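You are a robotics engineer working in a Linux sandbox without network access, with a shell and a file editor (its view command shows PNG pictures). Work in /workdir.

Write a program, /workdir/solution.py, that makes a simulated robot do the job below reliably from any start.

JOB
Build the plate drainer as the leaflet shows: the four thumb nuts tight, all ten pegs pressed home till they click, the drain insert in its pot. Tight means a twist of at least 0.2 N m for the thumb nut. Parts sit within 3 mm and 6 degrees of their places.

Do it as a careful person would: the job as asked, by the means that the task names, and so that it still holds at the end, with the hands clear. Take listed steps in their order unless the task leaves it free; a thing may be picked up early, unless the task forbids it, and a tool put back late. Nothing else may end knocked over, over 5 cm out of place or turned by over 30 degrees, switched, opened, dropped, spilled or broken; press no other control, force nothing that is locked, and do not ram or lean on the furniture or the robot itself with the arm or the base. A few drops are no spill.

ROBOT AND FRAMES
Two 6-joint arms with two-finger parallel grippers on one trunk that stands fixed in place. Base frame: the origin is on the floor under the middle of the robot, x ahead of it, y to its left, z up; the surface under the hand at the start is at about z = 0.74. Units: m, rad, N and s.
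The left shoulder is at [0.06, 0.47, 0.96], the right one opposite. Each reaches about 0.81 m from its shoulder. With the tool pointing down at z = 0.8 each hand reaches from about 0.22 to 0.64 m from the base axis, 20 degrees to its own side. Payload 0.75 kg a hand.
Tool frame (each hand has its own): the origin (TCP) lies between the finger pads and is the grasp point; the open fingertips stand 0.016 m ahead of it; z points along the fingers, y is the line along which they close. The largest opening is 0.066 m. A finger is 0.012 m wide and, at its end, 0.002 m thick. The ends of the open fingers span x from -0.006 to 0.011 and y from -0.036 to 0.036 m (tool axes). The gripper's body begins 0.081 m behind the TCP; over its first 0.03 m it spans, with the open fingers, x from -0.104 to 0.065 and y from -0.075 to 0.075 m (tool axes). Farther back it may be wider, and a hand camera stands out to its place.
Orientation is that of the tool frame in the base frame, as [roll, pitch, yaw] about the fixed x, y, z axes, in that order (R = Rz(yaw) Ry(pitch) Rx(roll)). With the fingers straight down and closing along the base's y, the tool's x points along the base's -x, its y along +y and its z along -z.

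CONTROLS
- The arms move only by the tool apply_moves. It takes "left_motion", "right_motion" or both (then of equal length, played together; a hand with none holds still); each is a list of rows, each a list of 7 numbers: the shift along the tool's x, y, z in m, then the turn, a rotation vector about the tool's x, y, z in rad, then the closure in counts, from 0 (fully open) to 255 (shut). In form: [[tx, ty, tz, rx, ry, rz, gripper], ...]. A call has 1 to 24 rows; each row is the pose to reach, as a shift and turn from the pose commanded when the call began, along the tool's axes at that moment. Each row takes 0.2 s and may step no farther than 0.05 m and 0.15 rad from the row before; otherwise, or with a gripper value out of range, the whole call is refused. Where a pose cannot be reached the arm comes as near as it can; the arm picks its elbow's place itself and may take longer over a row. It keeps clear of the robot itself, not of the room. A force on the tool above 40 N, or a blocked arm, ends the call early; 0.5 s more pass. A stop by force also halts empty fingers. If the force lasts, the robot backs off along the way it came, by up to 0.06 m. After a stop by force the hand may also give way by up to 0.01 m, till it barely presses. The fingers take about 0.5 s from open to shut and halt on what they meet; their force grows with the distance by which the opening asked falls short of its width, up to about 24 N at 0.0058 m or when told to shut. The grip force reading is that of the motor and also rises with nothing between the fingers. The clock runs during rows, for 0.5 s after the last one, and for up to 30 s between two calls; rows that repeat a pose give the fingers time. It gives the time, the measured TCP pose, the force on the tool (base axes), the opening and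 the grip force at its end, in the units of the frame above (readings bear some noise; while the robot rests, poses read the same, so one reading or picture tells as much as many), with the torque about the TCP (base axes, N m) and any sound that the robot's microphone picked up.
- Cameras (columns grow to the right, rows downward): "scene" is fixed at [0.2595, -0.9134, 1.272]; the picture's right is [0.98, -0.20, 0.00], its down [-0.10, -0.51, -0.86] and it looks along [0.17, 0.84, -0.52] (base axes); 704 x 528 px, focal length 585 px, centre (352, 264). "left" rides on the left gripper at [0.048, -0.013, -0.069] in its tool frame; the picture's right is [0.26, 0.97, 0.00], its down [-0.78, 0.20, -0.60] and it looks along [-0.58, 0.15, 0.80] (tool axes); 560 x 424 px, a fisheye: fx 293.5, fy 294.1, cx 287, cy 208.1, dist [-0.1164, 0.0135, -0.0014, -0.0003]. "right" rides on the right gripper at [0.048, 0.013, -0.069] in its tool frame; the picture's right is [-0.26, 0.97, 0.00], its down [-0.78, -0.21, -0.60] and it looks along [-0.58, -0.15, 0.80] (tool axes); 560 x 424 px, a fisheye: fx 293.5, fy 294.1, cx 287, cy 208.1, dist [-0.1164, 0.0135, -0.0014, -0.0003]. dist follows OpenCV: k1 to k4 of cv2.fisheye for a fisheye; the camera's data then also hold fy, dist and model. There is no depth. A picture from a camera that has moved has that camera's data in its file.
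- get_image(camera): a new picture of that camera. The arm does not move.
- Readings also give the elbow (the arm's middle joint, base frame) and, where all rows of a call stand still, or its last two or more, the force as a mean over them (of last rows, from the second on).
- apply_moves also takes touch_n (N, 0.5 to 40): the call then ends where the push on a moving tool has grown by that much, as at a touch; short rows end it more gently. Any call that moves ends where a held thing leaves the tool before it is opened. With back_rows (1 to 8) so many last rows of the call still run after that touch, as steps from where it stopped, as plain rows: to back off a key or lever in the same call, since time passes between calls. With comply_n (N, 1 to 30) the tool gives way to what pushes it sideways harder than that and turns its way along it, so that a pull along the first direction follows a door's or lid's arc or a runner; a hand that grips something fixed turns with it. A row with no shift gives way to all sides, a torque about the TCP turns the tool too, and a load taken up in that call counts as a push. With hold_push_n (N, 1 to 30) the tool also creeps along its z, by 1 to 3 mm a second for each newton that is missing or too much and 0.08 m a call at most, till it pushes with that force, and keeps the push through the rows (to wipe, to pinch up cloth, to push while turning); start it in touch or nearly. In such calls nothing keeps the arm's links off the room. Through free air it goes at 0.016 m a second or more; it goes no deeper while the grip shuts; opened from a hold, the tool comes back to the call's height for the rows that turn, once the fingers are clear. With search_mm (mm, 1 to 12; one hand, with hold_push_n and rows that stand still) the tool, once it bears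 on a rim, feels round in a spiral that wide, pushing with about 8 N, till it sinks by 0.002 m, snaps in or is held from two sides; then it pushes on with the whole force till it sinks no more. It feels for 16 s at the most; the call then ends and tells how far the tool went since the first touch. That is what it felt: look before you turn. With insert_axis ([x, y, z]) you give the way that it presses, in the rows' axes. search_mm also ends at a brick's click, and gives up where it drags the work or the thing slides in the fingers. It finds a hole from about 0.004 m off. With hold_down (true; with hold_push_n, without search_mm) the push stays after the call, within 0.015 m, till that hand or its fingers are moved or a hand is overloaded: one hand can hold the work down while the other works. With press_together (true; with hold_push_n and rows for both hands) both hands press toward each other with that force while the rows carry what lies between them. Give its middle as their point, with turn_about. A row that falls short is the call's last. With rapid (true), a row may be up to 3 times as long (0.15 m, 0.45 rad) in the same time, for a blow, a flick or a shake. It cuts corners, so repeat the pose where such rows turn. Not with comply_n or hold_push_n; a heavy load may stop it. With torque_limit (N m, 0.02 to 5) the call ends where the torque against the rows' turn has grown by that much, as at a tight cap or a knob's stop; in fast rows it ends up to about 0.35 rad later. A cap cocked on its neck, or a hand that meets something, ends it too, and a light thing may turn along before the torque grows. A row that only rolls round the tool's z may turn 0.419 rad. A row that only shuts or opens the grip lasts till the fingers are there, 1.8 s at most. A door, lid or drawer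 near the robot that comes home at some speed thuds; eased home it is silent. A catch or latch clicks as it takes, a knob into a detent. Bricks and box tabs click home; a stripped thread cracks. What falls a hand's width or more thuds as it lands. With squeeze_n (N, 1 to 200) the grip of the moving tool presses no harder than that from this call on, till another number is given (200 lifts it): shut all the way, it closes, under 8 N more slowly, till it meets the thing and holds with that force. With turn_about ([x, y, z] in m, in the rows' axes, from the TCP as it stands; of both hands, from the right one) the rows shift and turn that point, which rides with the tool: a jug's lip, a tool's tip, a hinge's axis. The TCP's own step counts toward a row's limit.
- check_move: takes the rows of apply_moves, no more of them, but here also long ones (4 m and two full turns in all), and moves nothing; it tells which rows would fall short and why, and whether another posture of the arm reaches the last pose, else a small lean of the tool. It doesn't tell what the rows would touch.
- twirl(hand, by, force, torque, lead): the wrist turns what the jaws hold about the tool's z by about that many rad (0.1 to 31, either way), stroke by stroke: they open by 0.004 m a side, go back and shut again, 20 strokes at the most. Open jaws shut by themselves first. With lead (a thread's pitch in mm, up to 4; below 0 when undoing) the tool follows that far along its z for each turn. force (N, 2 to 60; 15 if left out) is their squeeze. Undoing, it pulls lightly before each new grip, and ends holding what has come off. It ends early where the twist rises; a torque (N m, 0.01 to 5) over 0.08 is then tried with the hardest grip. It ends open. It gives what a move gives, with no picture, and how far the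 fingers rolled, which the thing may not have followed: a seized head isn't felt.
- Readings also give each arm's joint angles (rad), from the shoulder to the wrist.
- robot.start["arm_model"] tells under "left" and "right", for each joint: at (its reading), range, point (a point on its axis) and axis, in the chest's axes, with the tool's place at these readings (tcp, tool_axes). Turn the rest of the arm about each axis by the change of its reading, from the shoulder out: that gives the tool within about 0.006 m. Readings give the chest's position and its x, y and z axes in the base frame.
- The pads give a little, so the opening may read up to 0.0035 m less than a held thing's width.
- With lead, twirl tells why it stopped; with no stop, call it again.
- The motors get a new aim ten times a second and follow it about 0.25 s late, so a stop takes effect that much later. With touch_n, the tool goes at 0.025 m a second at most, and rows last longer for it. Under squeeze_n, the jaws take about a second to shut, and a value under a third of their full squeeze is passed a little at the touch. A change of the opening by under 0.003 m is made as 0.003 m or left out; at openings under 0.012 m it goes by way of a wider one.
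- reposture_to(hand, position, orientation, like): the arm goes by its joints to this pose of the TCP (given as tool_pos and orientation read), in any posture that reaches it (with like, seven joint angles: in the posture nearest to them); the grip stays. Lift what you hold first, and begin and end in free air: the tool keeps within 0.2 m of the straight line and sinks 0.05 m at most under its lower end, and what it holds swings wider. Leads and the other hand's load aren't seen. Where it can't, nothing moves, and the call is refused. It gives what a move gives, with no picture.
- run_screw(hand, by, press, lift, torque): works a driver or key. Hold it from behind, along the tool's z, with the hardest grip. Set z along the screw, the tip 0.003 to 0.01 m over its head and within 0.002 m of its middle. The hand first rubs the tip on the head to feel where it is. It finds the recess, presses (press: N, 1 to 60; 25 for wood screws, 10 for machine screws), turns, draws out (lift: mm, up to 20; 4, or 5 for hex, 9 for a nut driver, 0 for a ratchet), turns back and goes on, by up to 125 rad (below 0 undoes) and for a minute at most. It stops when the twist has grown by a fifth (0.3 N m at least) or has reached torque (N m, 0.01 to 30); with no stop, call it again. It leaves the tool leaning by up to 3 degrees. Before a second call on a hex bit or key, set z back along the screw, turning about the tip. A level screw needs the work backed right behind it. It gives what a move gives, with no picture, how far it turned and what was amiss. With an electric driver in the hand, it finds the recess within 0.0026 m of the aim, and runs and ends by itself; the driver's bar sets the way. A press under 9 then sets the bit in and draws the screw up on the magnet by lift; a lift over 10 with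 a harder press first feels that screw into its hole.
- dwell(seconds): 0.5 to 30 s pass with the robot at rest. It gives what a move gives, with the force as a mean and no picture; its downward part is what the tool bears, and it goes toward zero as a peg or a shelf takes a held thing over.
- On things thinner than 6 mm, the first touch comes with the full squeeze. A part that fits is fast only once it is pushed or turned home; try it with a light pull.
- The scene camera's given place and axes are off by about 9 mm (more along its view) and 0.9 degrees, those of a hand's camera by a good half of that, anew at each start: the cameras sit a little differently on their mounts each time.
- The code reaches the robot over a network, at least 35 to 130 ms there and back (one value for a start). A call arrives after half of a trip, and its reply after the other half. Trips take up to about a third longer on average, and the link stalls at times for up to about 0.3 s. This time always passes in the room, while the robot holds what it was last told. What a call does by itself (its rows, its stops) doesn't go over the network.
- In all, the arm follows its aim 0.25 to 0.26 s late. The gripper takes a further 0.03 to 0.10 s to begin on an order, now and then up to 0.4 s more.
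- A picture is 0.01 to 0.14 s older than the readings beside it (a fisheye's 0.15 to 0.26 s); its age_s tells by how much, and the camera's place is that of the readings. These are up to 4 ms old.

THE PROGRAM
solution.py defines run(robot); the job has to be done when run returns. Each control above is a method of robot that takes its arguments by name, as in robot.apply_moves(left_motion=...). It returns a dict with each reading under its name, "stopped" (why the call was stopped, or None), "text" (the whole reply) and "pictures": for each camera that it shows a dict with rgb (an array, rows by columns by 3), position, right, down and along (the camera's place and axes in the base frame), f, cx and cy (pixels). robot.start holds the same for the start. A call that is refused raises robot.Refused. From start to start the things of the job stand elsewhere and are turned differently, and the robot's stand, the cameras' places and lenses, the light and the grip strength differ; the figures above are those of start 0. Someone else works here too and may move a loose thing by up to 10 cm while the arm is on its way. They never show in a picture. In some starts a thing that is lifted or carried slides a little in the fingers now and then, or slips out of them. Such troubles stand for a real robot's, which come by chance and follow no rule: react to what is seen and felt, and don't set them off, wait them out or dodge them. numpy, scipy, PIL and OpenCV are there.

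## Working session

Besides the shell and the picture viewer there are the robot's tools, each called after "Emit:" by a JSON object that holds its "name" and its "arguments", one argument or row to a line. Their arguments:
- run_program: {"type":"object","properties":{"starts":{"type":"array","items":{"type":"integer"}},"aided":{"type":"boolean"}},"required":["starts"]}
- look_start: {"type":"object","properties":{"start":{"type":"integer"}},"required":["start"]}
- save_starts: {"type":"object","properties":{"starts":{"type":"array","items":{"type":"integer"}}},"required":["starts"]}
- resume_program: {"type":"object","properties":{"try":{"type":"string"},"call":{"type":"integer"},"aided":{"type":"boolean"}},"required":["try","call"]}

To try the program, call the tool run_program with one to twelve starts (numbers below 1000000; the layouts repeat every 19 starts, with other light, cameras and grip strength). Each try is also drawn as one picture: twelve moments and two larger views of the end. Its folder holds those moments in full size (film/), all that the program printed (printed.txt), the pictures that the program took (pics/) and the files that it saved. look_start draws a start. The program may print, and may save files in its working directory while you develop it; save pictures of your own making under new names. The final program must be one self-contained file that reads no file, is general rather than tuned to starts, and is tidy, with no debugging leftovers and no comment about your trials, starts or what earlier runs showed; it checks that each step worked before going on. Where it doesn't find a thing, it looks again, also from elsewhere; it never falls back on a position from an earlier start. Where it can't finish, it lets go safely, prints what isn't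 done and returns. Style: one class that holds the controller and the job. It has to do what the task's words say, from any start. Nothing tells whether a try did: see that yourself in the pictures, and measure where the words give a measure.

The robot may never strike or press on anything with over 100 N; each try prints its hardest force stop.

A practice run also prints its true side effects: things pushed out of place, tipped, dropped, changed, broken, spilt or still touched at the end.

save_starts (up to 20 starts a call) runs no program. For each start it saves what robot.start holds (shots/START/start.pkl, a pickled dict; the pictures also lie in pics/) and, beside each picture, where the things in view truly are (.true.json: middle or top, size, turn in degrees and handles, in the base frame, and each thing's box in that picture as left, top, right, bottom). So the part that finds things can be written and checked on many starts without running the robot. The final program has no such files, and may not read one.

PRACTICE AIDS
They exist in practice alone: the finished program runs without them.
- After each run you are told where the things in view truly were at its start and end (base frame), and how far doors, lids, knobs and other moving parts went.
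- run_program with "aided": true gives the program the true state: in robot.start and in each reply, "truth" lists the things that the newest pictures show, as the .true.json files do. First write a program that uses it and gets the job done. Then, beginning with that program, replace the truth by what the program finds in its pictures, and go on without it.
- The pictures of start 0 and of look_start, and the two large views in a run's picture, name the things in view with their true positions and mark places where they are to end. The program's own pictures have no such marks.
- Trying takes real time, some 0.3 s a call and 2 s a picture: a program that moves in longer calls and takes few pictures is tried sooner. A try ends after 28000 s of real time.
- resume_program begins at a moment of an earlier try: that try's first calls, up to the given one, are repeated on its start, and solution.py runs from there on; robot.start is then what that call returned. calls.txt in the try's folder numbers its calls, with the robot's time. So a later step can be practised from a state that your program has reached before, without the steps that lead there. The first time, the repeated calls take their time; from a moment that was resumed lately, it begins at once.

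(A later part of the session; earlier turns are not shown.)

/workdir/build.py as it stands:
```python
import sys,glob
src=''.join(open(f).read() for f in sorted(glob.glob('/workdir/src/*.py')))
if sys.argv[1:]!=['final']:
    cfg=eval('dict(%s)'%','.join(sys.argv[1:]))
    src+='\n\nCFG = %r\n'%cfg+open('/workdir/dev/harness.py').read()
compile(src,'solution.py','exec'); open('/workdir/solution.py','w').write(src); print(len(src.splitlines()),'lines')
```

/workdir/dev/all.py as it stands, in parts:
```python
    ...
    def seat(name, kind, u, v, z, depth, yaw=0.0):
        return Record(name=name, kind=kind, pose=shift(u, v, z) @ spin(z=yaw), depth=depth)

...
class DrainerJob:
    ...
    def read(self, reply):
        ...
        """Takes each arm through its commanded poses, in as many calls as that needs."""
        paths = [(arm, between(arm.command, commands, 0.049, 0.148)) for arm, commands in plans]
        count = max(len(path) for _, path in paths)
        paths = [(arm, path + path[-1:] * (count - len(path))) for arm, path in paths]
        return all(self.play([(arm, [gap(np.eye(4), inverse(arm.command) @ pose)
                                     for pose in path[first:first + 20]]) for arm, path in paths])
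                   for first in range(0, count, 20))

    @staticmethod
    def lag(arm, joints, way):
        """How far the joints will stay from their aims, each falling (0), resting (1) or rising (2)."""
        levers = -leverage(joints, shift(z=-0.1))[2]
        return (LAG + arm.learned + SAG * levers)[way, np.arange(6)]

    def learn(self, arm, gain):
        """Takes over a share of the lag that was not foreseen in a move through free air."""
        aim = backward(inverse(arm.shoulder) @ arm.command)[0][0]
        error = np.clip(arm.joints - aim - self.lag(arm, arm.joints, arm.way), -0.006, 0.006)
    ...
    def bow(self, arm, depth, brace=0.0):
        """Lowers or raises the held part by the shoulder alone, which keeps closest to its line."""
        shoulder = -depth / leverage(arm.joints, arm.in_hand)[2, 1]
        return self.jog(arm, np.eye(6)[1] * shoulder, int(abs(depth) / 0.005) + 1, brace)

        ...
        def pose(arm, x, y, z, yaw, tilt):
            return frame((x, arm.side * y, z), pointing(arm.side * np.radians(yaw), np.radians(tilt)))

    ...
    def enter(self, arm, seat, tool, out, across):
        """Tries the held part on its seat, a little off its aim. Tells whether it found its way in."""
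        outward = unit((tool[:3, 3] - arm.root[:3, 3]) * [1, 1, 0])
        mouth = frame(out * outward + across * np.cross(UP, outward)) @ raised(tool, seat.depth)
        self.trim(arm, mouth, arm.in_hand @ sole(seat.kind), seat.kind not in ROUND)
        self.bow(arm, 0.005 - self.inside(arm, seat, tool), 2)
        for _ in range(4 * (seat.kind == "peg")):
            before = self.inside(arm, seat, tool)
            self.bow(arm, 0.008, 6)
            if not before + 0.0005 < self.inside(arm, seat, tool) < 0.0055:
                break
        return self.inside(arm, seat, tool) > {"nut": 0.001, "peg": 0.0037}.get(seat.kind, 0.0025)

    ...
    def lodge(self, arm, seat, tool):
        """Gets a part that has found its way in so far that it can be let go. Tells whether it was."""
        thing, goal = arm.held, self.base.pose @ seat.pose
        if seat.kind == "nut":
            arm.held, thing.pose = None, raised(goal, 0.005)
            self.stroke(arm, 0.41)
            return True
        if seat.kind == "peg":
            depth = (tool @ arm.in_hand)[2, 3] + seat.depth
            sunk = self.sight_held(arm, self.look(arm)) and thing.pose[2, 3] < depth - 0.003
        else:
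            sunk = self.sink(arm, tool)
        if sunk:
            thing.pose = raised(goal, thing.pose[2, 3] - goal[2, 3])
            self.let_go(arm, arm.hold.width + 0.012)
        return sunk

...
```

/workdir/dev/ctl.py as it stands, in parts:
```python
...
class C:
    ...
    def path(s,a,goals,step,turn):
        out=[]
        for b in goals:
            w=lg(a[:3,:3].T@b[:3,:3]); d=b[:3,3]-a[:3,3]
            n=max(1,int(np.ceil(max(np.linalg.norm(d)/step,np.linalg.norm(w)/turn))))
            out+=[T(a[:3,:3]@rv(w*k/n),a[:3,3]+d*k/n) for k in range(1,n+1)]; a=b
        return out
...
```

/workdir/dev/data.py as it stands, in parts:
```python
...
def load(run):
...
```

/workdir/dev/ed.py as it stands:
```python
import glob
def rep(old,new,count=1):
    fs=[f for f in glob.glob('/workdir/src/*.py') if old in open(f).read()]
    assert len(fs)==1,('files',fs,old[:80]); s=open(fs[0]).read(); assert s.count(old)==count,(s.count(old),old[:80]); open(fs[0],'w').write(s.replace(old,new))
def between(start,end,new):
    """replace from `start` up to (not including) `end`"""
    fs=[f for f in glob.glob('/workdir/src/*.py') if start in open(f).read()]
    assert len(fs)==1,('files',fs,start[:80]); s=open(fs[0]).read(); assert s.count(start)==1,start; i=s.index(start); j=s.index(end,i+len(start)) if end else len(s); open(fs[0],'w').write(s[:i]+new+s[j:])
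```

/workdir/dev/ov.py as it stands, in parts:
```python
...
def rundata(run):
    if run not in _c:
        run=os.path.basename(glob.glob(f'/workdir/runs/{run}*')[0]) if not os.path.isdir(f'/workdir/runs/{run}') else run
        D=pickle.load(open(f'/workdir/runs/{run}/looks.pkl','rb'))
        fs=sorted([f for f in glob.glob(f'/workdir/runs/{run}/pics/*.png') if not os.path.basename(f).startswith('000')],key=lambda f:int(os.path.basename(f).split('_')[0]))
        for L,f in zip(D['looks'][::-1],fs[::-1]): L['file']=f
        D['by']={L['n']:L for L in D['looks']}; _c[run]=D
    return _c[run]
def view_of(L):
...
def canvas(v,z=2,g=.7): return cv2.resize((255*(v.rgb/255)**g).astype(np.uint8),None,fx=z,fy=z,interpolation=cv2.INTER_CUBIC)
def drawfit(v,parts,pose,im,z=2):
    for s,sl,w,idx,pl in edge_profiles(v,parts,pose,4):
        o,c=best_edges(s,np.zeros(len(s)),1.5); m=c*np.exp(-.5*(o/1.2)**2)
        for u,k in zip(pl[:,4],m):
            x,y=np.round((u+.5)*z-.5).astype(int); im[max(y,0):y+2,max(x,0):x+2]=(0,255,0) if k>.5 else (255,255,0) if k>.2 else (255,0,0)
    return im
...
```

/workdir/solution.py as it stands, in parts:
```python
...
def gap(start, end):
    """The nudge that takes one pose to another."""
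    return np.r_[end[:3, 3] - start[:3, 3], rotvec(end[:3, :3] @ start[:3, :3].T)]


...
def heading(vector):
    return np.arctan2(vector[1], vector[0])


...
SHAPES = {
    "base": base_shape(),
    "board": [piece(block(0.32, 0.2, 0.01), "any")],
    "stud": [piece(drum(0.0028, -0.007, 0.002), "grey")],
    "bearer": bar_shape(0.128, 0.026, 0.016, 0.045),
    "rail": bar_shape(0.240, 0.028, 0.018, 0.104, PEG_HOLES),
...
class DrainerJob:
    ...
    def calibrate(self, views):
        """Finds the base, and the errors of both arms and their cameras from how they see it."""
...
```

View /workdir/v/s.png

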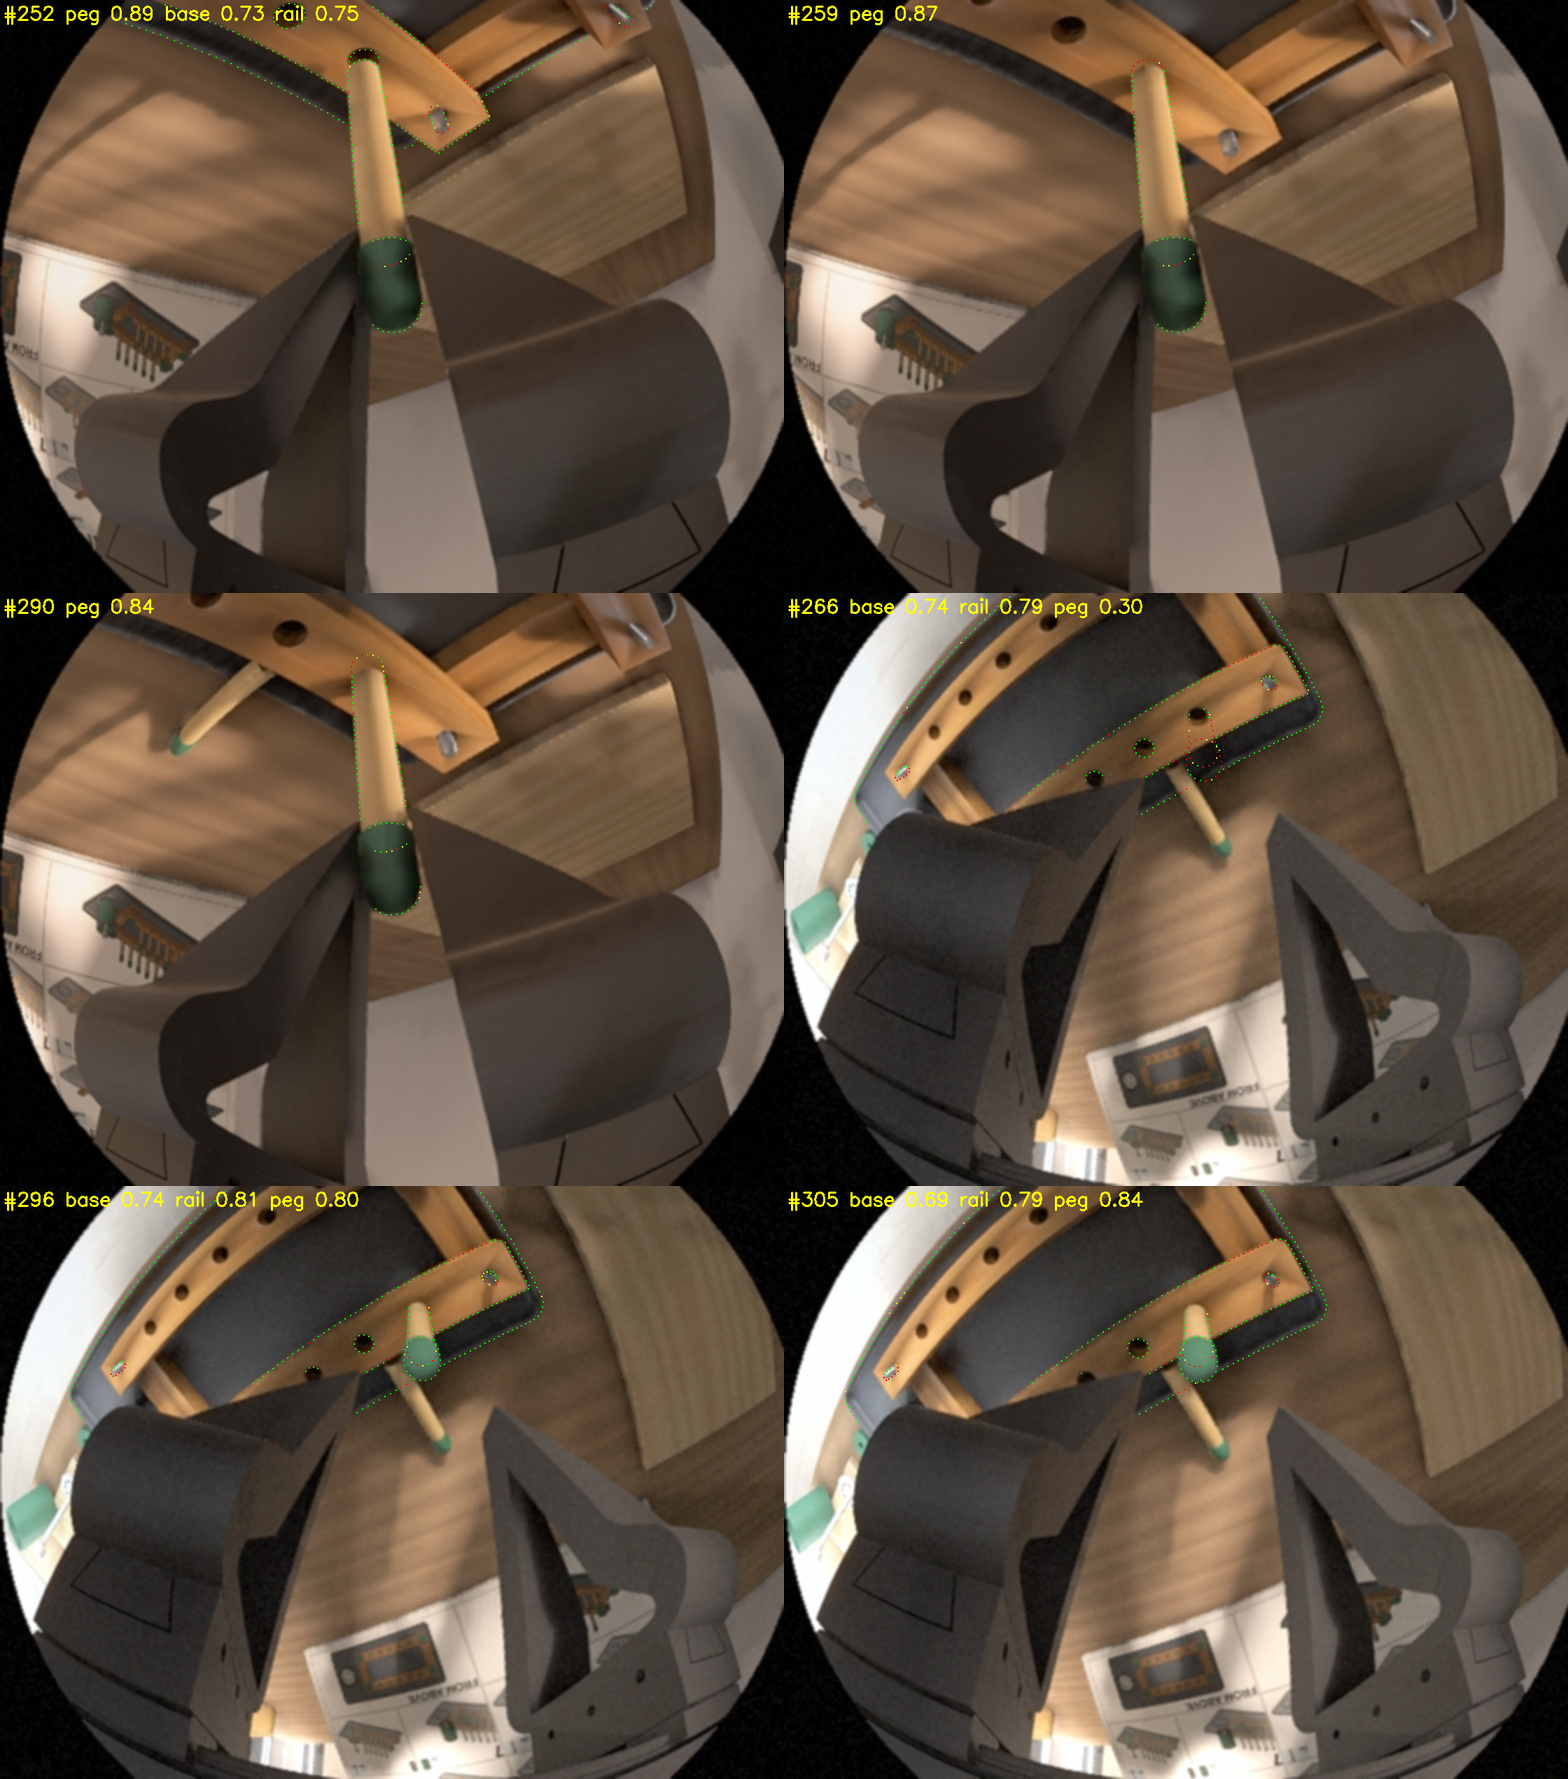

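```bash
cd /workdir && cat > dev/e1.py <<'EOF'
exec(open('/workdir/dev/ed.py').read())
between('''        for _ in range(4 * (seat.kind == "peg")):''','''    @staticmethod
    def inside(''','''        for count in range(5 * (seat.kind == "peg")):
            before = self.inside(arm, seat, tool)
            self.bow(arm, 0.008 + 0.0012 * count, 4 + count)
            if not min(before + 0.0005, 0.003) < self.inside(arm, seat, tool) < 0.0072:
                break
        return self.inside(arm, seat, tool) > {"nut": 0.001, "peg": 0.0055}.get(seat.kind, 0.0025)

''')
rep("thing.pose[2, 3] < depth - 0.003","thing.pose[2, 3] < depth - 0.0045")
EOF
./py dev/e1.py && python3 build.py
```

```text
1923 lines
```

Emit:
{"name": "run_program", "arguments": {
  "starts": [38,40,41,42]
}}

```text
start 38: the program ran to its end; ended at 1860 s after 1162 calls; force stops 0; side effects: none; picture: runs/039_start38/film.png
truly, at the start (base frame, m): drainer base middle [0.523, -0.039, 0.764], turned -96.0 degrees; short bearer middle [0.327, -0.031, 0.748], turned 66.0 degrees; peg rail middle [0.477, 0.285, 0.759], turned -2.0 degrees; short bearer middle [0.554, 0.216, 0.758], turned -2.0 degrees; peg rail middle [0.52, 0.363, 0.759], turned 11.0 degrees; cutlery pot middle [0.312, -0.386, 0.786], turned 99.0 degrees; drain insert middle [0.354, -0.294, 0.8], turned 57.0 degrees; thumb nut middle [0.447, -0.513, 0.747], turned -42.0 degrees; thumb nut middle [0.337, -0.21, 0.747], turned -84.0 degrees; thumb nut middle [0.608, -0.245, 0.751], turned -2.0 degrees; thumb nut middle [0.396, -0.486, 0.747], turned 95.0 degrees; plate peg middle [0.425, -0.279, 0.792], turned -90.0 degrees; plate peg middle [0.425, -0.317, 0.792], turned -90.0 degrees; plate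 peg middle [0.425, -0.355, 0.792], turned -90.0 degrees; plate peg middle [0.425, -0.393, 0.792], turned -90.0 degrees; plate peg middle [0.425, -0.431, 0.792], turned -90.0 degrees
truly, at the end (base frame, m): drainer base middle [0.39, -0.004, 0.764], turned -97.0 degrees; short bearer middle [0.383, -0.07, 0.754], turned -7.0 degrees; peg rail middle [0.35, 0.039, 0.771], turned -97.0 degrees; short bearer middle [0.408, 0.136, 0.754], turned -7.0 degrees; peg rail middle [0.439, 0.028, 0.771], turned -97.0 degrees; cutlery pot middle [0.375, -0.13, 0.786], turned -26.0 degrees; drain insert middle [0.376, -0.131, 0.8], turned 8.0 degrees; thumb nut middle [0.427, -0.075, 0.787], turned -81.0 degrees; thumb nut middle [0.452, 0.131, 0.787], turned -11.0 degrees; thumb nut middle [0.363, 0.142, 0.787], turned -5.0 degrees; thumb nut middle [0.338, -0.065, 0.787], turned 95.0 degrees; plate peg middle [0.439, 0.029, 0.809], turned 143.0 degrees; plate peg middle [0.346, 0.007, 0.809], turned -81.0 degrees; plate peg middle [0.342, -0.025, 0.809], turned -36.0 degrees; plate peg middle [0.443, 0.06, 0.809], turned 173.0 degrees; plate peg middle [0.447, 0.092, 0.809], turned 174.0 degrees
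Stopped: a insert was not found. Not done: insert
calls 1162 sim 1860 wall 3687

start 40: the program ran to its end; ended at 34 s after 41 calls; force stops 0; side effects: none; picture: runs/039_start40/film.png
truly, at the start (base frame, m): drainer base middle [0.527, -0.05, 0.764], turned -93.0 degrees; short bearer middle [0.358, 0.129, 0.755], turned 150.0 degrees; peg rail middle [0.47, 0.27, 0.759], turned 8.0 degrees; short bearer middle [0.637, 0.239, 0.757], turned -164.0 degrees; peg rail middle [0.493, 0.359, 0.759], turned -167.0 degrees; cutlery pot middle [0.457, -0.53, 0.78], turned 58.0 degrees; drain insert middle [0.363, -0.256, 0.8], turned 128.0 degrees; thumb nut middle [0.339, -0.087, 0.747], turned -23.0 degrees; thumb nut middle [0.596, -0.422, 0.757], turned -105.0 degrees; thumb nut middle [0.318, -0.494, 0.747], turned -117.0 degrees; thumb nut middle [0.639, -0.401, 0.757], turned 11.0 degrees; plate peg middle [0.425, -0.279, 0.792], turned -90.0 degrees; plate peg middle [0.425, -0.317, 0.792], turned -90.0 degrees; plate peg middle [0.425, -0.355, 0.792], turned -90.0 degrees; plate peg middle [0.425, -0.393, 0.792], turned -90.0 degrees; plate peg middle [0.425, -0.431, 0.792], turned -90.0 degrees
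truly, at the end (base frame, m): drainer base middle [0.527, -0.05, 0.764], turned -93.0 degrees; short bearer middle [0.358, 0.129, 0.755], turned 150.0 degrees; peg rail middle [0.47, 0.27, 0.759], turned 8.0 degrees; short bearer middle [0.637, 0.239, 0.757], turned -164.0 degrees; peg rail middle [0.493, 0.359, 0.759], turned -167.0 degrees; cutlery pot middle [0.457, -0.53, 0.78], turned 58.0 degrees; drain insert middle [0.363, -0.256, 0.8], turned 128.0 degrees; thumb nut middle [0.339, -0.087, 0.747], turned -23.0 degrees; thumb nut middle [0.596, -0.422, 0.757], turned -105.0 degrees; thumb nut middle [0.318, -0.494, 0.747], turned -117.0 degrees; thumb nut middle [0.639, -0.401, 0.757], turned 11.0 degrees; plate peg middle [0.425, -0.279, 0.792], turned -90.0 degrees; plate peg middle [0.425, -0.317, 0.792], turned -90.0 degrees; plate peg middle [0.425, -0.355, 0.792], turned -90.0 degrees; plate peg middle [0.425, -0.393, 0.792], turned -90.0 degrees; plate peg middle [0.425, -0.431, 0.792], turned -90.0 degrees
Stopped: the drainer's base was not found. Not done: right bearer, left bearer, far rail, near rail, far right nut, near right nut, far left nut, near left nut, peg 1 of the far row, peg 2 of the far row, peg 3 of the far row, peg 4 of the far row, peg 5 of the far row, peg 1 of the near row, peg 2 of the near row, peg 3 of the near row, peg 4 of the near row, peg 5 of the near row, pot, insert
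lf.park(arm)
    ~~~~~~~~~^^^^^
  File "solution.py", line 1102, in park
    self.cross(arm, frame((0.29, arm.side * 0.42, 1.02), pointing(0)))
    ~~~~~~~~~~^^^^^^^^^^^^^^^^^^^^^^^^^^^^^^^^^^^^^^^^^^^^^^^^^^^^^^^^
  File "solution.py", line 1099, in cross
    return self.move(arm, route(arm, goal, self.land(arm.held), np.vstack(points)), step=0.044)
                                           ~~~~~~~~~^^^^^^^^^^
  File "solution.py", line 1084, in land
    return relief(self.ground, [thing for thing in self.things if thing is not without])
  File "solution.py", line 685, in relief
    heights = ground.copy()
              ^^^^^^^^^^^
AttributeError: 'NoneType' object has no attribute 'copy'

calls 41 sim 34 wall 96

start 41: the program ran to its end; ended at 1928 s after 1141 calls; force stops 0; side effects: none; picture: runs/039_start41/film.png
truly, at the start (base frame, m): drainer base middle [0.496, 0.075, 0.764], turned -86.0 degrees; short bearer middle [0.282, 0.232, 0.748], turned 97.0 degrees; peg rail middle [0.447, 0.379, 0.759], turned 1.0 degrees; short bearer middle [0.509, 0.335, 0.758], turned 179.0 degrees; peg rail middle [0.48, 0.536, 0.755], turned 128.0 degrees; cutlery pot middle [0.573, -0.225, 0.79], turned 17.0 degrees; drain insert middle [0.355, -0.408, 0.79], turned 48.0 degrees; thumb nut middle [0.28, -0.016, 0.747], turned 151.0 degrees; thumb nut middle [0.303, 0.08, 0.747], turned 163.0 degrees; thumb nut middle [0.331, -0.076, 0.747], turned 105.0 degrees; thumb nut middle [0.58, -0.291, 0.757], turned -61.0 degrees; plate peg middle [0.375, -0.179, 0.792], turned -90.0 degrees; plate peg middle [0.375, -0.217, 0.792], turned -90.0 degrees; plate peg middle [0.375, -0.255, 0.792], turned -90.0 degrees; plate peg middle [0.375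, -0.293, 0.792], turned -90.0 degrees; plate peg middle [0.375, -0.331, 0.792], turned -90.0 degrees
truly, at the end (base frame, m): drainer base middle [0.356, 0.052, 0.764], turned -99.0 degrees; short bearer middle [0.344, -0.012, 0.754], turned -10.0 degrees; peg rail middle [0.318, 0.097, 0.771], turned -100.0 degrees; short bearer middle [0.379, 0.192, 0.754], turned 171.0 degrees; peg rail middle [0.406, 0.083, 0.771], turned -100.0 degrees; cutlery pot middle [0.573, -0.225, 0.79], turned 17.0 degrees; drain insert middle [0.355, -0.408, 0.79], turned 48.0 degrees; thumb nut middle [0.335, 0.2, 0.787], turned -177.0 degrees; thumb nut middle [0.3, -0.005, 0.787], turned -106.0 degrees; thumb nut middle [0.389, -0.02, 0.787], turned 83.0 degrees; thumb nut middle [0.423, 0.185, 0.787], turned 162.0 degrees; plate peg middle [0.4, 0.051, 0.809], turned 51.0 degrees; plate peg middle [0.416, 0.146, 0.809], turned 149.0 degrees; plate peg middle [0.351, 0.096, 0.752], turned 5.0 degrees; plate peg middle [0.542, -0.009, 0.746], turned 151.0 degrees; plate peg middle [0.547, -0.06, 0.746], turned 156.0 degrees
Stopped: the peg 3 of the near row could not be fitted. Not done: peg 3 of the near row, peg 4 of the near row, peg 5 of the near row, pot, insert
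calls 1141 sim 1928 wall 3754

start 42: the program ran to its end; ended at 642 s after 348 calls; force stops 0; side effects: none; picture: runs/039_start42/film.png
truly, at the start (base frame, m): drainer base middle [0.542, -0.002, 0.764], turned -93.0 degrees; short bearer middle [0.338, -0.014, 0.748], turned -106.0 degrees; peg rail middle [0.458, 0.318, 0.759], turned 3.0 degrees; short bearer middle [0.358, 0.16, 0.748], turned 178.0 degrees; peg rail middle [0.414, 0.402, 0.759], turned -3.0 degrees; cutlery pot middle [0.514, -0.465, 0.78], turned 90.0 degrees; drain insert middle [0.371, -0.431, 0.79], turned -54.0 degrees; thumb nut middle [0.575, -0.212, 0.757], turned 22.0 degrees; thumb nut middle [0.299, -0.442, 0.747], turned -141.0 degrees; thumb nut middle [0.408, -0.181, 0.747], turned -178.0 degrees; thumb nut middle [0.365, -0.177, 0.747], turned 164.0 degrees; plate peg middle [0.425, -0.229, 0.792], turned -90.0 degrees; plate peg middle [0.425, -0.267, 0.792], turned -90.0 degrees; plate peg middle [0.425, -0.305, 0.792], turned -90.0 degrees; plate peg middle [0.425, -0.343, 0.792], turned -90.0 degrees; plate peg middle [0.425, -0.381, 0.792], turned -90.0 degrees
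truly, at the end (base frame, m): drainer base middle [0.38, -0.019, 0.764], turned -93.0 degrees; short bearer middle [0.376, -0.085, 0.754], turned -3.0 degrees; peg rail middle [0.426, 0.016, 0.771], turned 87.0 degrees; short bearer middle [0.388, 0.122, 0.754], turned -3.0 degrees; peg rail middle [0.337, 0.022, 0.771], turned -93.0 degrees; cutlery pot middle [0.514, -0.465, 0.78], turned 90.0 degrees; drain insert middle [0.371, -0.431, 0.79], turned -54.0 degrees; thumb nut middle [0.575, -0.212, 0.757], turned 22.0 degrees; thumb nut middle [0.299, -0.442, 0.747], turned -141.0 degrees; thumb nut middle [0.341, -0.113, 0.758], turned 20.0 degrees; thumb nut middle [0.422, -0.087, 0.787], turned 127.0 degrees; plate peg middle [0.425, -0.229, 0.792], turned -90.0 degrees; plate peg middle [0.425, -0.267, 0.792], turned -90.0 degrees; plate peg middle [0.425, -0.305, 0.792], turned -90.0 degrees; plate peg middle [0.425, -0.343, 0.792], turned -90.0 degrees; plate peg middle [0.425, -0.381, 0.792], turned -90.0 degrees
Stopped: a nut was not found. Not done: near right nut, far left nut, near left nut, peg 1 of the far row, peg 2 of the far row, peg 3 of the far row, peg 4 of the far row, peg 5 of the far row, peg 1 of the near row, peg 2 of the near row, peg 3 of the near row, peg 4 of the near row, peg 5 of the near row, pot, insert
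calls 348 sim 642 wall 1202
```

```bash
cd /workdir; dev/sm 039
```

```text
== 039_start38
[42] bring_base: RESTAGE R0.00 d 58s | [70] right bearer: R0.00+ 33s | [90] left bearer: L-0.26+ 31s | [110] far rail: L-0.26-+ 33s | [134] near rail: L0.00-+ 33s | [157] far right nut: R0.00+.......t. 116s | [221] near right nut: R0.00+.......t. 119s | [291] far left nut: RESTAGE R0.26 L0.00 ASIDE L0.00+.......t. 164s | [390] near left nut: RESTAGE R0.80 L0.00+.......t. 140s | [472] pf1: R-0.52+<snap> 60s | [509] pf2: R-0.52-+ !standing SEARCH<snap> 89s | [561] pf3: R-0.52+<snap> 53s | [595] pf4: R-0.26+<snap> 44s | [627] pf5: R-0.26-+<snap> 42s | [658] pn1: R-0.52+<snap> 51s | [690] pn2: R-0.52-+<snap> 69s | [735] pn3: R-0.26-+<snap> 53s | [772] pn4: R-0.26+<snap> 42s | [803] pn5: R0.00+<snap> 39s | [830] pot: R-0.26+ 28s | [848] insert: R0.00 LU ASIDE R0.00 LU ASIDE R0.00 LU ASIDE R0.00 LU ASIDE R0.00 LU ASIDE R0.00 LU ASIDE R0.00 LU ASIDE R0.00 LU ASIDE R0.00 LU ASIDE R0.00+ !standing SEARCH 508s
== 039_start40
 TRACE 33s
== 039_start41
[42] bring_base: RESTAGE R0.00 RESTAGE R-0.26 RESTAGE L0.52 RESTAGE R0.00 d 133s | [110] right bearer: L0.52+ 38s | [134] left bearer: L0.00+ 29s | [153] far rail: L-0.26{161  (left hand): the held thing left the tool; } SEARCH L-0.26+ 61s | [188] near rail: L0.00+ 28s | [207] far right nut: R0.00 ASIDE R0.00 ASIDE R0.00+.......t. 144s | [301] near right nut: R0.00+.......t. 117s | [370] far left nut: RESTAGE R0.00 L0.00----+ !standing. SEARCH.......t. 190s | [487] near left nut: RESTAGE R0.00 L0.00-+ !standing. SEARCH...... !standing. SEARCH L0.00+t.tt. 225s | [620] pf1: R-0.87 LU ASIDE L-0.52---+<snap> 109s | [696] pf2: R-0.52+<snap> 54s | [729] pf3: R-0.52+<snap> 59s | [765] pf4: R-0.52+<snap> 50s | [794] pf5: R-0.26--+<snap> 53s | [834] pn1: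 R-0.52+<snap> 51s | [865] pn2: R-0.52-+<snap> 60s | [902] pn3: R-0.52-----+ !standing SEARCH R-0.52 LU ASIDE !sight_loose SEARCH R-0.52 LU ASIDE !sight_loose SEARCH RESTAGE SEARCH RESTAGE SEARCH RESTAGE SEARCH RESTAGE SEARCH RESTAGE SEARCH RESTAGE SEARCH RESTAGE SEARCH RESTAGE SEARCH RESTAGE SEARCH RESTAGE SEARCH 477s
== 039_start42
[42] bring_base: RESTAGE R0.00 RESTAGE R-0.26 RESTAGE R-0.26 RESTAGE L0.00 d 130s | [107] right bearer: R0.00+ 33s | [127] left bearer: L0.00+ 34s | [148] far rail: L-0.26-+ 32s | [172] near rail: L0.00+ 25s | [189] far right nut: R0.00+.......tt. 123s | [263] near right nut: R0.00+ !standing. SEARCH 218s
```

```bash
cd /workdir && cat dev/mkcache.py dev/load.py; cat dev/data.py | head -40; cat dev/det.py | head -50; cat dev/off.py | head -70
```

```text
from cal import *
import multiprocessing as mp
def job(run):
    c=calibrate(run,base_shape())
    for A in c.arms:
        A.fits=None; A.f=Record(pose=A.f.pose,score=A.f.score); A.mount=inverse(twist(A.x[6:12]))@A.nom
        for v in A.V: v.rgb=None; v.cover=None; v.blank=None; v.truth=None
    pickle.dump(c,open(f'/workdir/dev/cache/{run}.pkl','wb')); return '%s %.2f'%(run[9:],c.rms)
with mp.Pool(2) as p: print(p.map(job,RUNS))
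import glob as _g
_src=''.join(open(f).read() for f in sorted(_g.glob('/workdir/src/*.py'))); open('/workdir/dev/all.py','w').write(_src)
exec(compile(_src,'/workdir/dev/all.py','exec'))
LOG=[]
import sys,glob,os,json,pickle,numpy as np,cv2
sys.path.insert(0,'/workdir/dev')
from lib0 import *
np.set_printoptions(precision=2,suppress=True,linewidth=200)
def project(c,P):
    x,y,z=P[...,0],P[...,1],P[...,2]; r=np.hypot(x,y)+1e-12
    if 'dist' not in c: return np.stack([c['cx']+c['f']*x/z,c['cy']+c['f']*y/z],-1)
    t=np.arctan2(r,z); k=c['dist']; t2=t*t; d=t*(1+t2*(k[0]+t2*(k[1]+t2*(k[2]+t2*k[3]))))/r
    return np.stack([c['cx']+c['f']*d*x,c['cy']+c['fy']*d*y],-1)
def rays(c,uv):
    uv=np.asarray(uv,float); x=(uv[...,0]-c['cx'])/c['f']; y=(uv[...,1]-c['cy'])/c.get('fy',c['f']); d=np.hypot(x,y)+1e-12
    if 'dist' in c:
        k=c['dist']; t=d.copy()
        for _ in range(12): t2=t*t; t=np.minimum(d/(1+t2*(k[0]+t2*(k[1]+t2*(k[2]+t2*k[3])))),1.6)
    else: t=np.arctan(d)
    return np.stack([np.sin(t)*x/d,np.sin(t)*y/d,np.cos(t)],-1)
def campose(c):
    R=np.array([c['right'],c['down'],c['along']]).T; u,_,v=np.linalg.svd(R); return T(u@v,c['position'])
def load(run):
    L=pickle.load(open(f'/workdir/runs/{run}/log.pkl','rb'))
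    fs=sorted([f for f in glob.glob(f'/workdir/runs/{run}/pics/*.png') if not os.path.basename(f).startswith('000')],key=lambda f:int(os.path.basename(f).split('_')[0]))
    out=[];last=L[0][1];i=0
    for name,e in L[1:]:
        if 'time_s' in e['r']: last=e['r']
        if name=='get_image':
            f=fs[i];i+=1;h=e['kw']['camera'];c=json.load(open(f[:-4]+'.json'))
            d=dict(f=f,h=h,c=c,C=campose(c),n=e['n'],id=int(os.path.basename(f).split('_')[0]),truth=e['r'].get('truth'))
            if h!='scene': d.update(tool=T(Rot.from_euler('xyz',last[h+'_orientation']).as_matrix(),last[h+'_tool_pos']),q=np.delete(last[h+'_joint angles'],2),w=last[h+'_grip_width'],cmd=e['cmd'][h])
            out.append(d)
    return L[0][1],out
def rgb(d): return cv2.imread(d['f'])[...,::-1].copy()
def ap(M,P): return P@M[:3,:3].T+M[:3,3]
from cal import *
import multiprocessing as mp
NAME={'pot':'cutlery pot','peg':'plate peg','nut':'thumb nut','rail':'peg rail','bearer':'short bearer','insert':'drain insert'}
def job(run):
    cv2.setNumThreads(1); c=cached(run); t0=time.time(); K=[Record(kind='base',pose=c.B)]; out=run[9:]+'(%d)'%(int(run[9:])%19)
    V=[v for v in c.V if v.i in USE]
    for kind,n in (('pot',1),('peg',10),('nut',4),('rail',2),('bearer',2),('insert',1),('board',2)):
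        LOG.clear(); F=discover(kind,n,V,K); K+=F; sc=[f.score for f in F]; rest=[l[1] for l in LOG if l[1] not in sc]
        out+=' %s%s %.2f/%.2f'%(kind[:3],'' if len(F)==n else '!!%d'%len(F),min(sc+[1]),max(rest+[0]))+'n%d'%len(LOG)
        for t in c.truth:
            if t['name']==NAME.get(kind):
                p=carry(c.G,t['centre']); f=min(F,key=lambda f:size(f.pose[:3,3]-p)) if F else None
                e=size(f.pose[:3,3]-p)*1e3 if f else 999; tl=np.degrees(np.arccos(f.pose[2,2])) if f else 0
                if e>5 or abs(tl-t['tilt'])>5: out+='[e%d t%d/%d]'%(e,tl,t['tilt'])
    pickle.dump(K,open(f'/workdir/dev/cache/K{run}.pkl','wb'))
    return out+' %ds'%(time.time()-t0)
USE=range(13)
if __name__=='__main__':
    R=[r for r in RUNS if len(sys.argv)<2 or r[9:] in sys.argv[1:]]
    with mp.Pool(2) as p:
        for o in p.imap(job,R): print(o,flush=True)
"""offline planner test with a teleporting world"""
import sys,glob,pickle,time
sys.path.insert(0,'/workdir/dev')
exec(open('/workdir/dev/load.py').read())
LOG=[]
np.set_printoptions(precision=3,suppress=True,linewidth=200)
import multiprocessing as mp
def desc(arm,tool):
    q,s=backward(inverse(arm.root)@tool); return '%s s%.3f t%d'%(arm.name[0].upper(),s[0],np.degrees(lean(tool)))
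class Off(DrainerJob):
    def read(s,r): pass
    def pick(s,thing,way):
        s.out.append('  pick %s %s l%d %s a%.2f c%.1f'%(thing.kind,thing.pose[:2,3],np.degrees(lean(thing.pose)),desc(way.arm,thing.pose@way.tool),way.grip.family[1],way.cost)); a=way.arm; a.held,a.hold,a.in_hand=thing,way.grip,way.held; s.n+=1; return True
    def put_down(s,arm,rel,rest):
        s.out[-1]+=' -> put %s l%d/%d %s'%(rest[:3,3],np.degrees(lean(rel)),np.degrees(lean(rest)),desc(arm,rel@inverse(arm.in_hand))); arm.held.pose=rest; arm.held=None
    def fit_in(s,arm,seat,ends):
        goal=s.base.pose@seat.pose; tools=goal@TURNINGS[seat.kind]@inverse(arm.in_hand); c,i=cheapest(arm,tools,arm.hold.width+.008,s.land(arm.held))
        s.out[-1]+=' => %s %s c%.1f'%(seat.name,desc(arm,tools[i]),c); arm.held.pose=goal; arm.held.seat=seat; arm.held=None; return True
    def find_again(s,t): raise LookupError('no plan for %s at %s'%(t.kind,t.pose[:3,3]))
    def cross(s,*a): raise StopIteration
    def drag(s,goal,holds):
        try: DrainerJob.drag(s,goal,holds)
        except StopIteration: pass
        s.out.append('  drag %s -> %s'%(s.base.pose[:2,3],goal[:2,3])); s.shift_base(goal)
def job(run):
    global discover,table_bounds
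    cv2.setNumThreads(1); t0=time.time(); K=pickle.load(open(f'/workdir/dev/cache/K{run}.pkl','rb'))
    j=Off(Record(start=None)); j.out=[]; j.n=0; j.base=K[0]; j.base.seat=None
    K=[k for k in K if k.kind!='board' or abs(k.pose[1,3])>.15]
    discover=lambda kind,*a:[k for k in K if k.kind==kind]; table_bounds=lambda *a:pickle.load(open(f'/workdir/dev/cache/T{run}.pkl','rb'))
    j.take_stock([]); err=''
    try:
        j.bring_base()
        while j.open_seats: j.install(j.open_seats[0]); j.open_seats.pop(0)
    except LookupError as e: err=' FAIL '+str(e)
    open(f'/workdir/v/off{run[9:]}.txt','w').write('\n'.join(j.out)+'\n')
    return '%s(%d) picks %d %ds%s'%(run[9:],int(run[9:])%19,j.n,time.time()-t0,err)
if __name__=='__main__':
    R=sorted(p.split('/K')[-1][:-4] for p in glob.glob('/workdir/dev/cache/K*.pkl')); R=[r for r in R if len(sys.argv)<2 or r[9:] in sys.argv[1:]]
    with mp.Pool(2) as p:
        for o in p.imap(job,R): print(o,flush=True)
```

View /workdir/runs/039_start40/film.png

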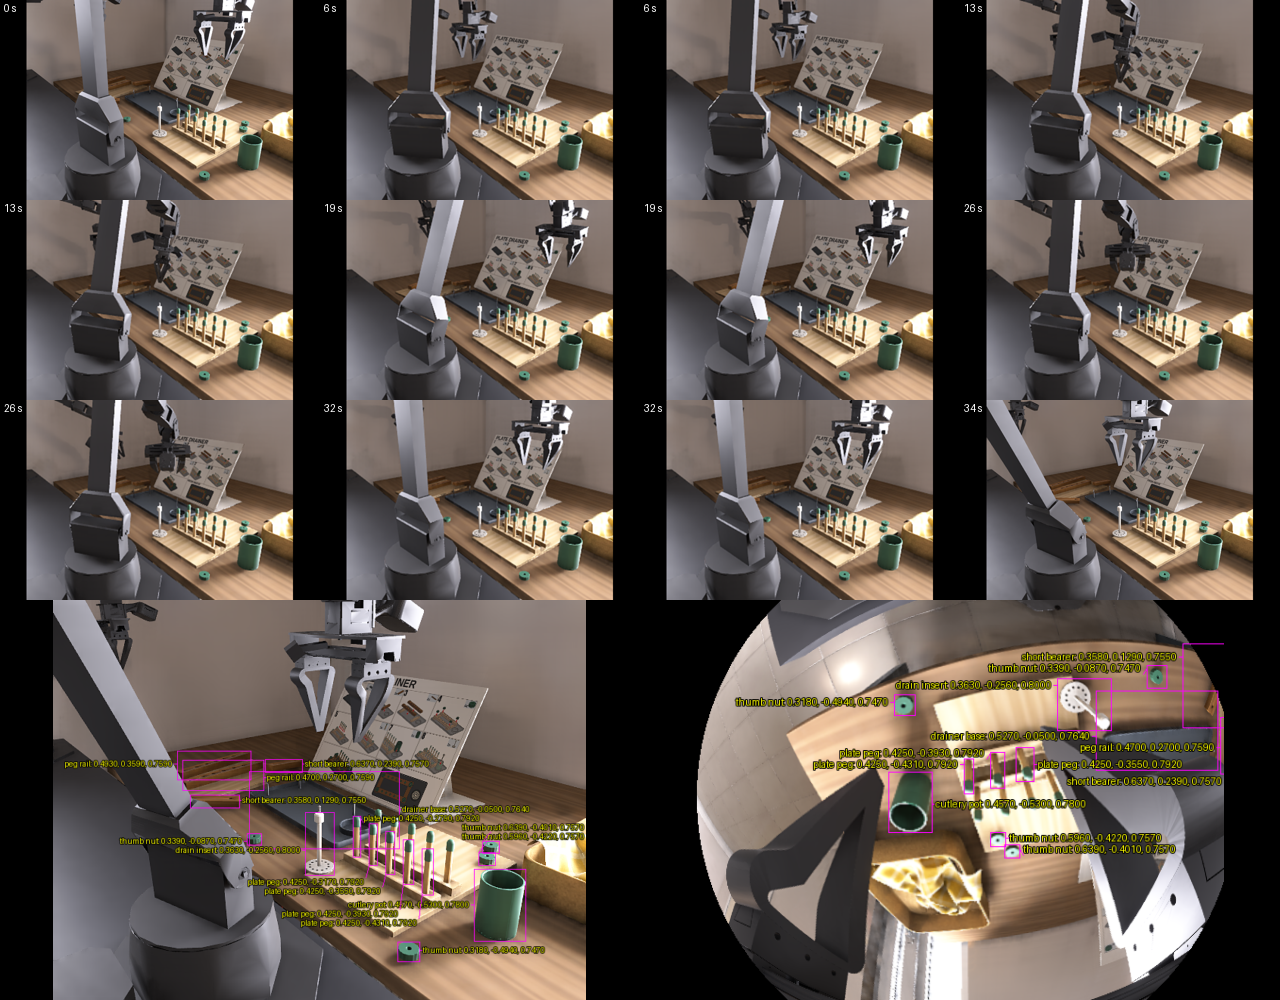

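```bash
cd /workdir && cat > dev/rp.py <<'EOF'
"""offline replay of the survey: calibrate + take_stock"""
import sys,glob,os,pickle,json,time
sys.path.insert(0,'/workdir/dev')
_argv=sys.argv; sys.argv=sys.argv[:1]
exec(open('/workdir/dev/ov.py').read().split("if __name__")[0]); sys.argv=_argv
import multiprocessing as mp
class Rep(DrainerJob):
    def read(s,r): pass
def surveyed(run):
    j=Rep(Record(start=None)); V=[]
    if os.path.exists(f'/workdir/runs/{run}/looks.pkl'): Ls=rundata(run)['looks'][:26]
    else:
        import data; Ls=[]
        for h in ('left','right'):
            for d in [d for d in data.load(run)[1] if d['h']==h][:13]:
                Ls.append(dict(file=d['f'],lens={k:d['c'][k] for k in ('f','fy','cx','cy','dist')},width=d['w'],given=d['C'],reading=d['tool'],arm=h))
    for L in Ls:
        v=view_of({k:x for k,x in L.items() if k!='camera'}); v.arm=j.arms[L['arm']=='right']; V.append(v)
    return j,V
def allruns():
    R={}
    for d in sorted(glob.glob('/workdir/runs/0*')):
        r=os.path.basename(d); n=int(r[:3])
        if n in (18,19) or (n>=39 and 'resume' not in open(d+'/solution.py').read().split('CFG = ')[-1].split('\n')[0] and os.path.exists(d+'/looks.pkl')): R[int(r[9:])]=r
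    return list(R.values())
EOF
tail -12 dev/ov.py; cat > dev/t1.py <<'EOF'
exec(open('/workdir/dev/rp.py').read())
j,V=surveyed('039_start40')
_fit=fit; F=[]
def fit(parts,pose,views,*a,**k):
    r=_fit(parts,pose,views,*a,**k)
    if parts is SHAPES['base']: F.append((views[0],pose,r)); print(views[0].arm.name,[v is views[0] for v in V].index(True),'%.2f'%r.score,r.count,pose[:3,3]*1000,r.pose[:3,3]*1000,'%.1f'%np.degrees(heading(r.pose[:,0])))
    return r
try: j.calibrate(V)
except LookupError as e: print(e)
for a in j.arms: print(gap(np.eye(4),a.fingers)*1000)
ims=[drawfit(v,SHAPES['base'],r.pose,canvas(v)) for v,p,r in F[:12]]
cv2.imwrite('v/s.png',cv2.resize(np.vstack([np.hstack(ims[i:i+3]) for i in range(0,len(ims)//3*3,3)])[...,::-1],None,fx=.55,fy=.55,interpolation=cv2.INTER_AREA))
EOF
./py dev/t1.py
```

```text
    cv2.putText(im,'#%d '%L['n']+' '.join('%s %.2f'%(k[0],f['score']) for k,f in best.items()),(4,14*z),0,.45*z,(255,255,0),z//2+1)
    return im
if __name__=='__main__':
    import argparse; a=argparse.ArgumentParser(); a.add_argument('items',nargs='*'); a.add_argument('-c',type=int,default=2); a.add_argument('-s',type=float,default=.7); a.add_argument('-z',type=int,default=2); a.add_argument('--crop',type=lambda s:tuple(map(int,s.split(','))))
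    a=a.parse_args(); ims=[]
    for it in a.items:
        if it.isdigit() and '_' not in it: 
            im=overlay(D['by'][int(it)],a.z)
            if a.crop: x0,y0,x1,y1=[c*a.z for c in a.crop]; im=im[y0:y1,x0:x1]
            ims.append(im)
        else: D=rundata(it)
    sheet(ims,'/workdir/v/s.png',a.c,a.s)
left 0 0.81 74 [564. -36. 740.] [544.95 -35.63 739.71] -94.4
right 1 0.88 151 [524. -56. 740.] [525.77 -53.27 734.22] -92.3
left 2 0.72 198 [532. -28. 740.] [536.83 -32.08 730.09] -94.5
right 3 0.90 244 [524. -52. 740.] [524.29 -52.52 738.69] -92.5
left 4 0.43 211 [528. -16. 740.] [527.79 -14.98 732.26] -96.5
right 5 0.90 291 [528. -52. 740.] [524.58 -53.78 738.7 ] -92.5
left 6 0.36 270 [516.  -4. 740.] [515.13 -11.5  733.95] -99.4
right 7 0.86 318 [528. -48. 740.] [526.95 -52.71 738.56] -92.6
left 8 0.60 150 [520. -32. 740.] [522.81 -37.14 729.4 ] -96.7
right 9 0.89 234 [528. -40. 740.] [526.72 -51.18 741.02] -92.7
left 10 0.30 188 [504.  48. 740.] [501.13  45.11 734.47] -99.2
right 11 0.85 226 [524. -48. 740.] [524.01 -51.75 737.58] -92.8
left 16 0.77 122 [528. -36. 740.] [526.51 -38.31 729.78] -94.7
right 17 0.92 210 [528. -52. 740.] [525.34 -49.07 742.17] -92.7
left 18 0.42 225 [520. -24. 740.] [522.1  -25.5  729.86] -96.0
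right 19 0.90 278 [524. -52. 740.] [526.33 -50.33 740.73] -92.6
left 20 0.55 54 [508. -32. 740.] [509.99 -35.93 737.18] -95.7
right 21 0.87 109 [524. -52. 740.] [523.33 -49.99 735.94] -92.9
the drainer's base was not found
[ 4.16  5.21 -1.45  0.28 -0.53 -2.87]
[-3.86 -3.79  7.1  -2.69  0.21 -1.93]
```

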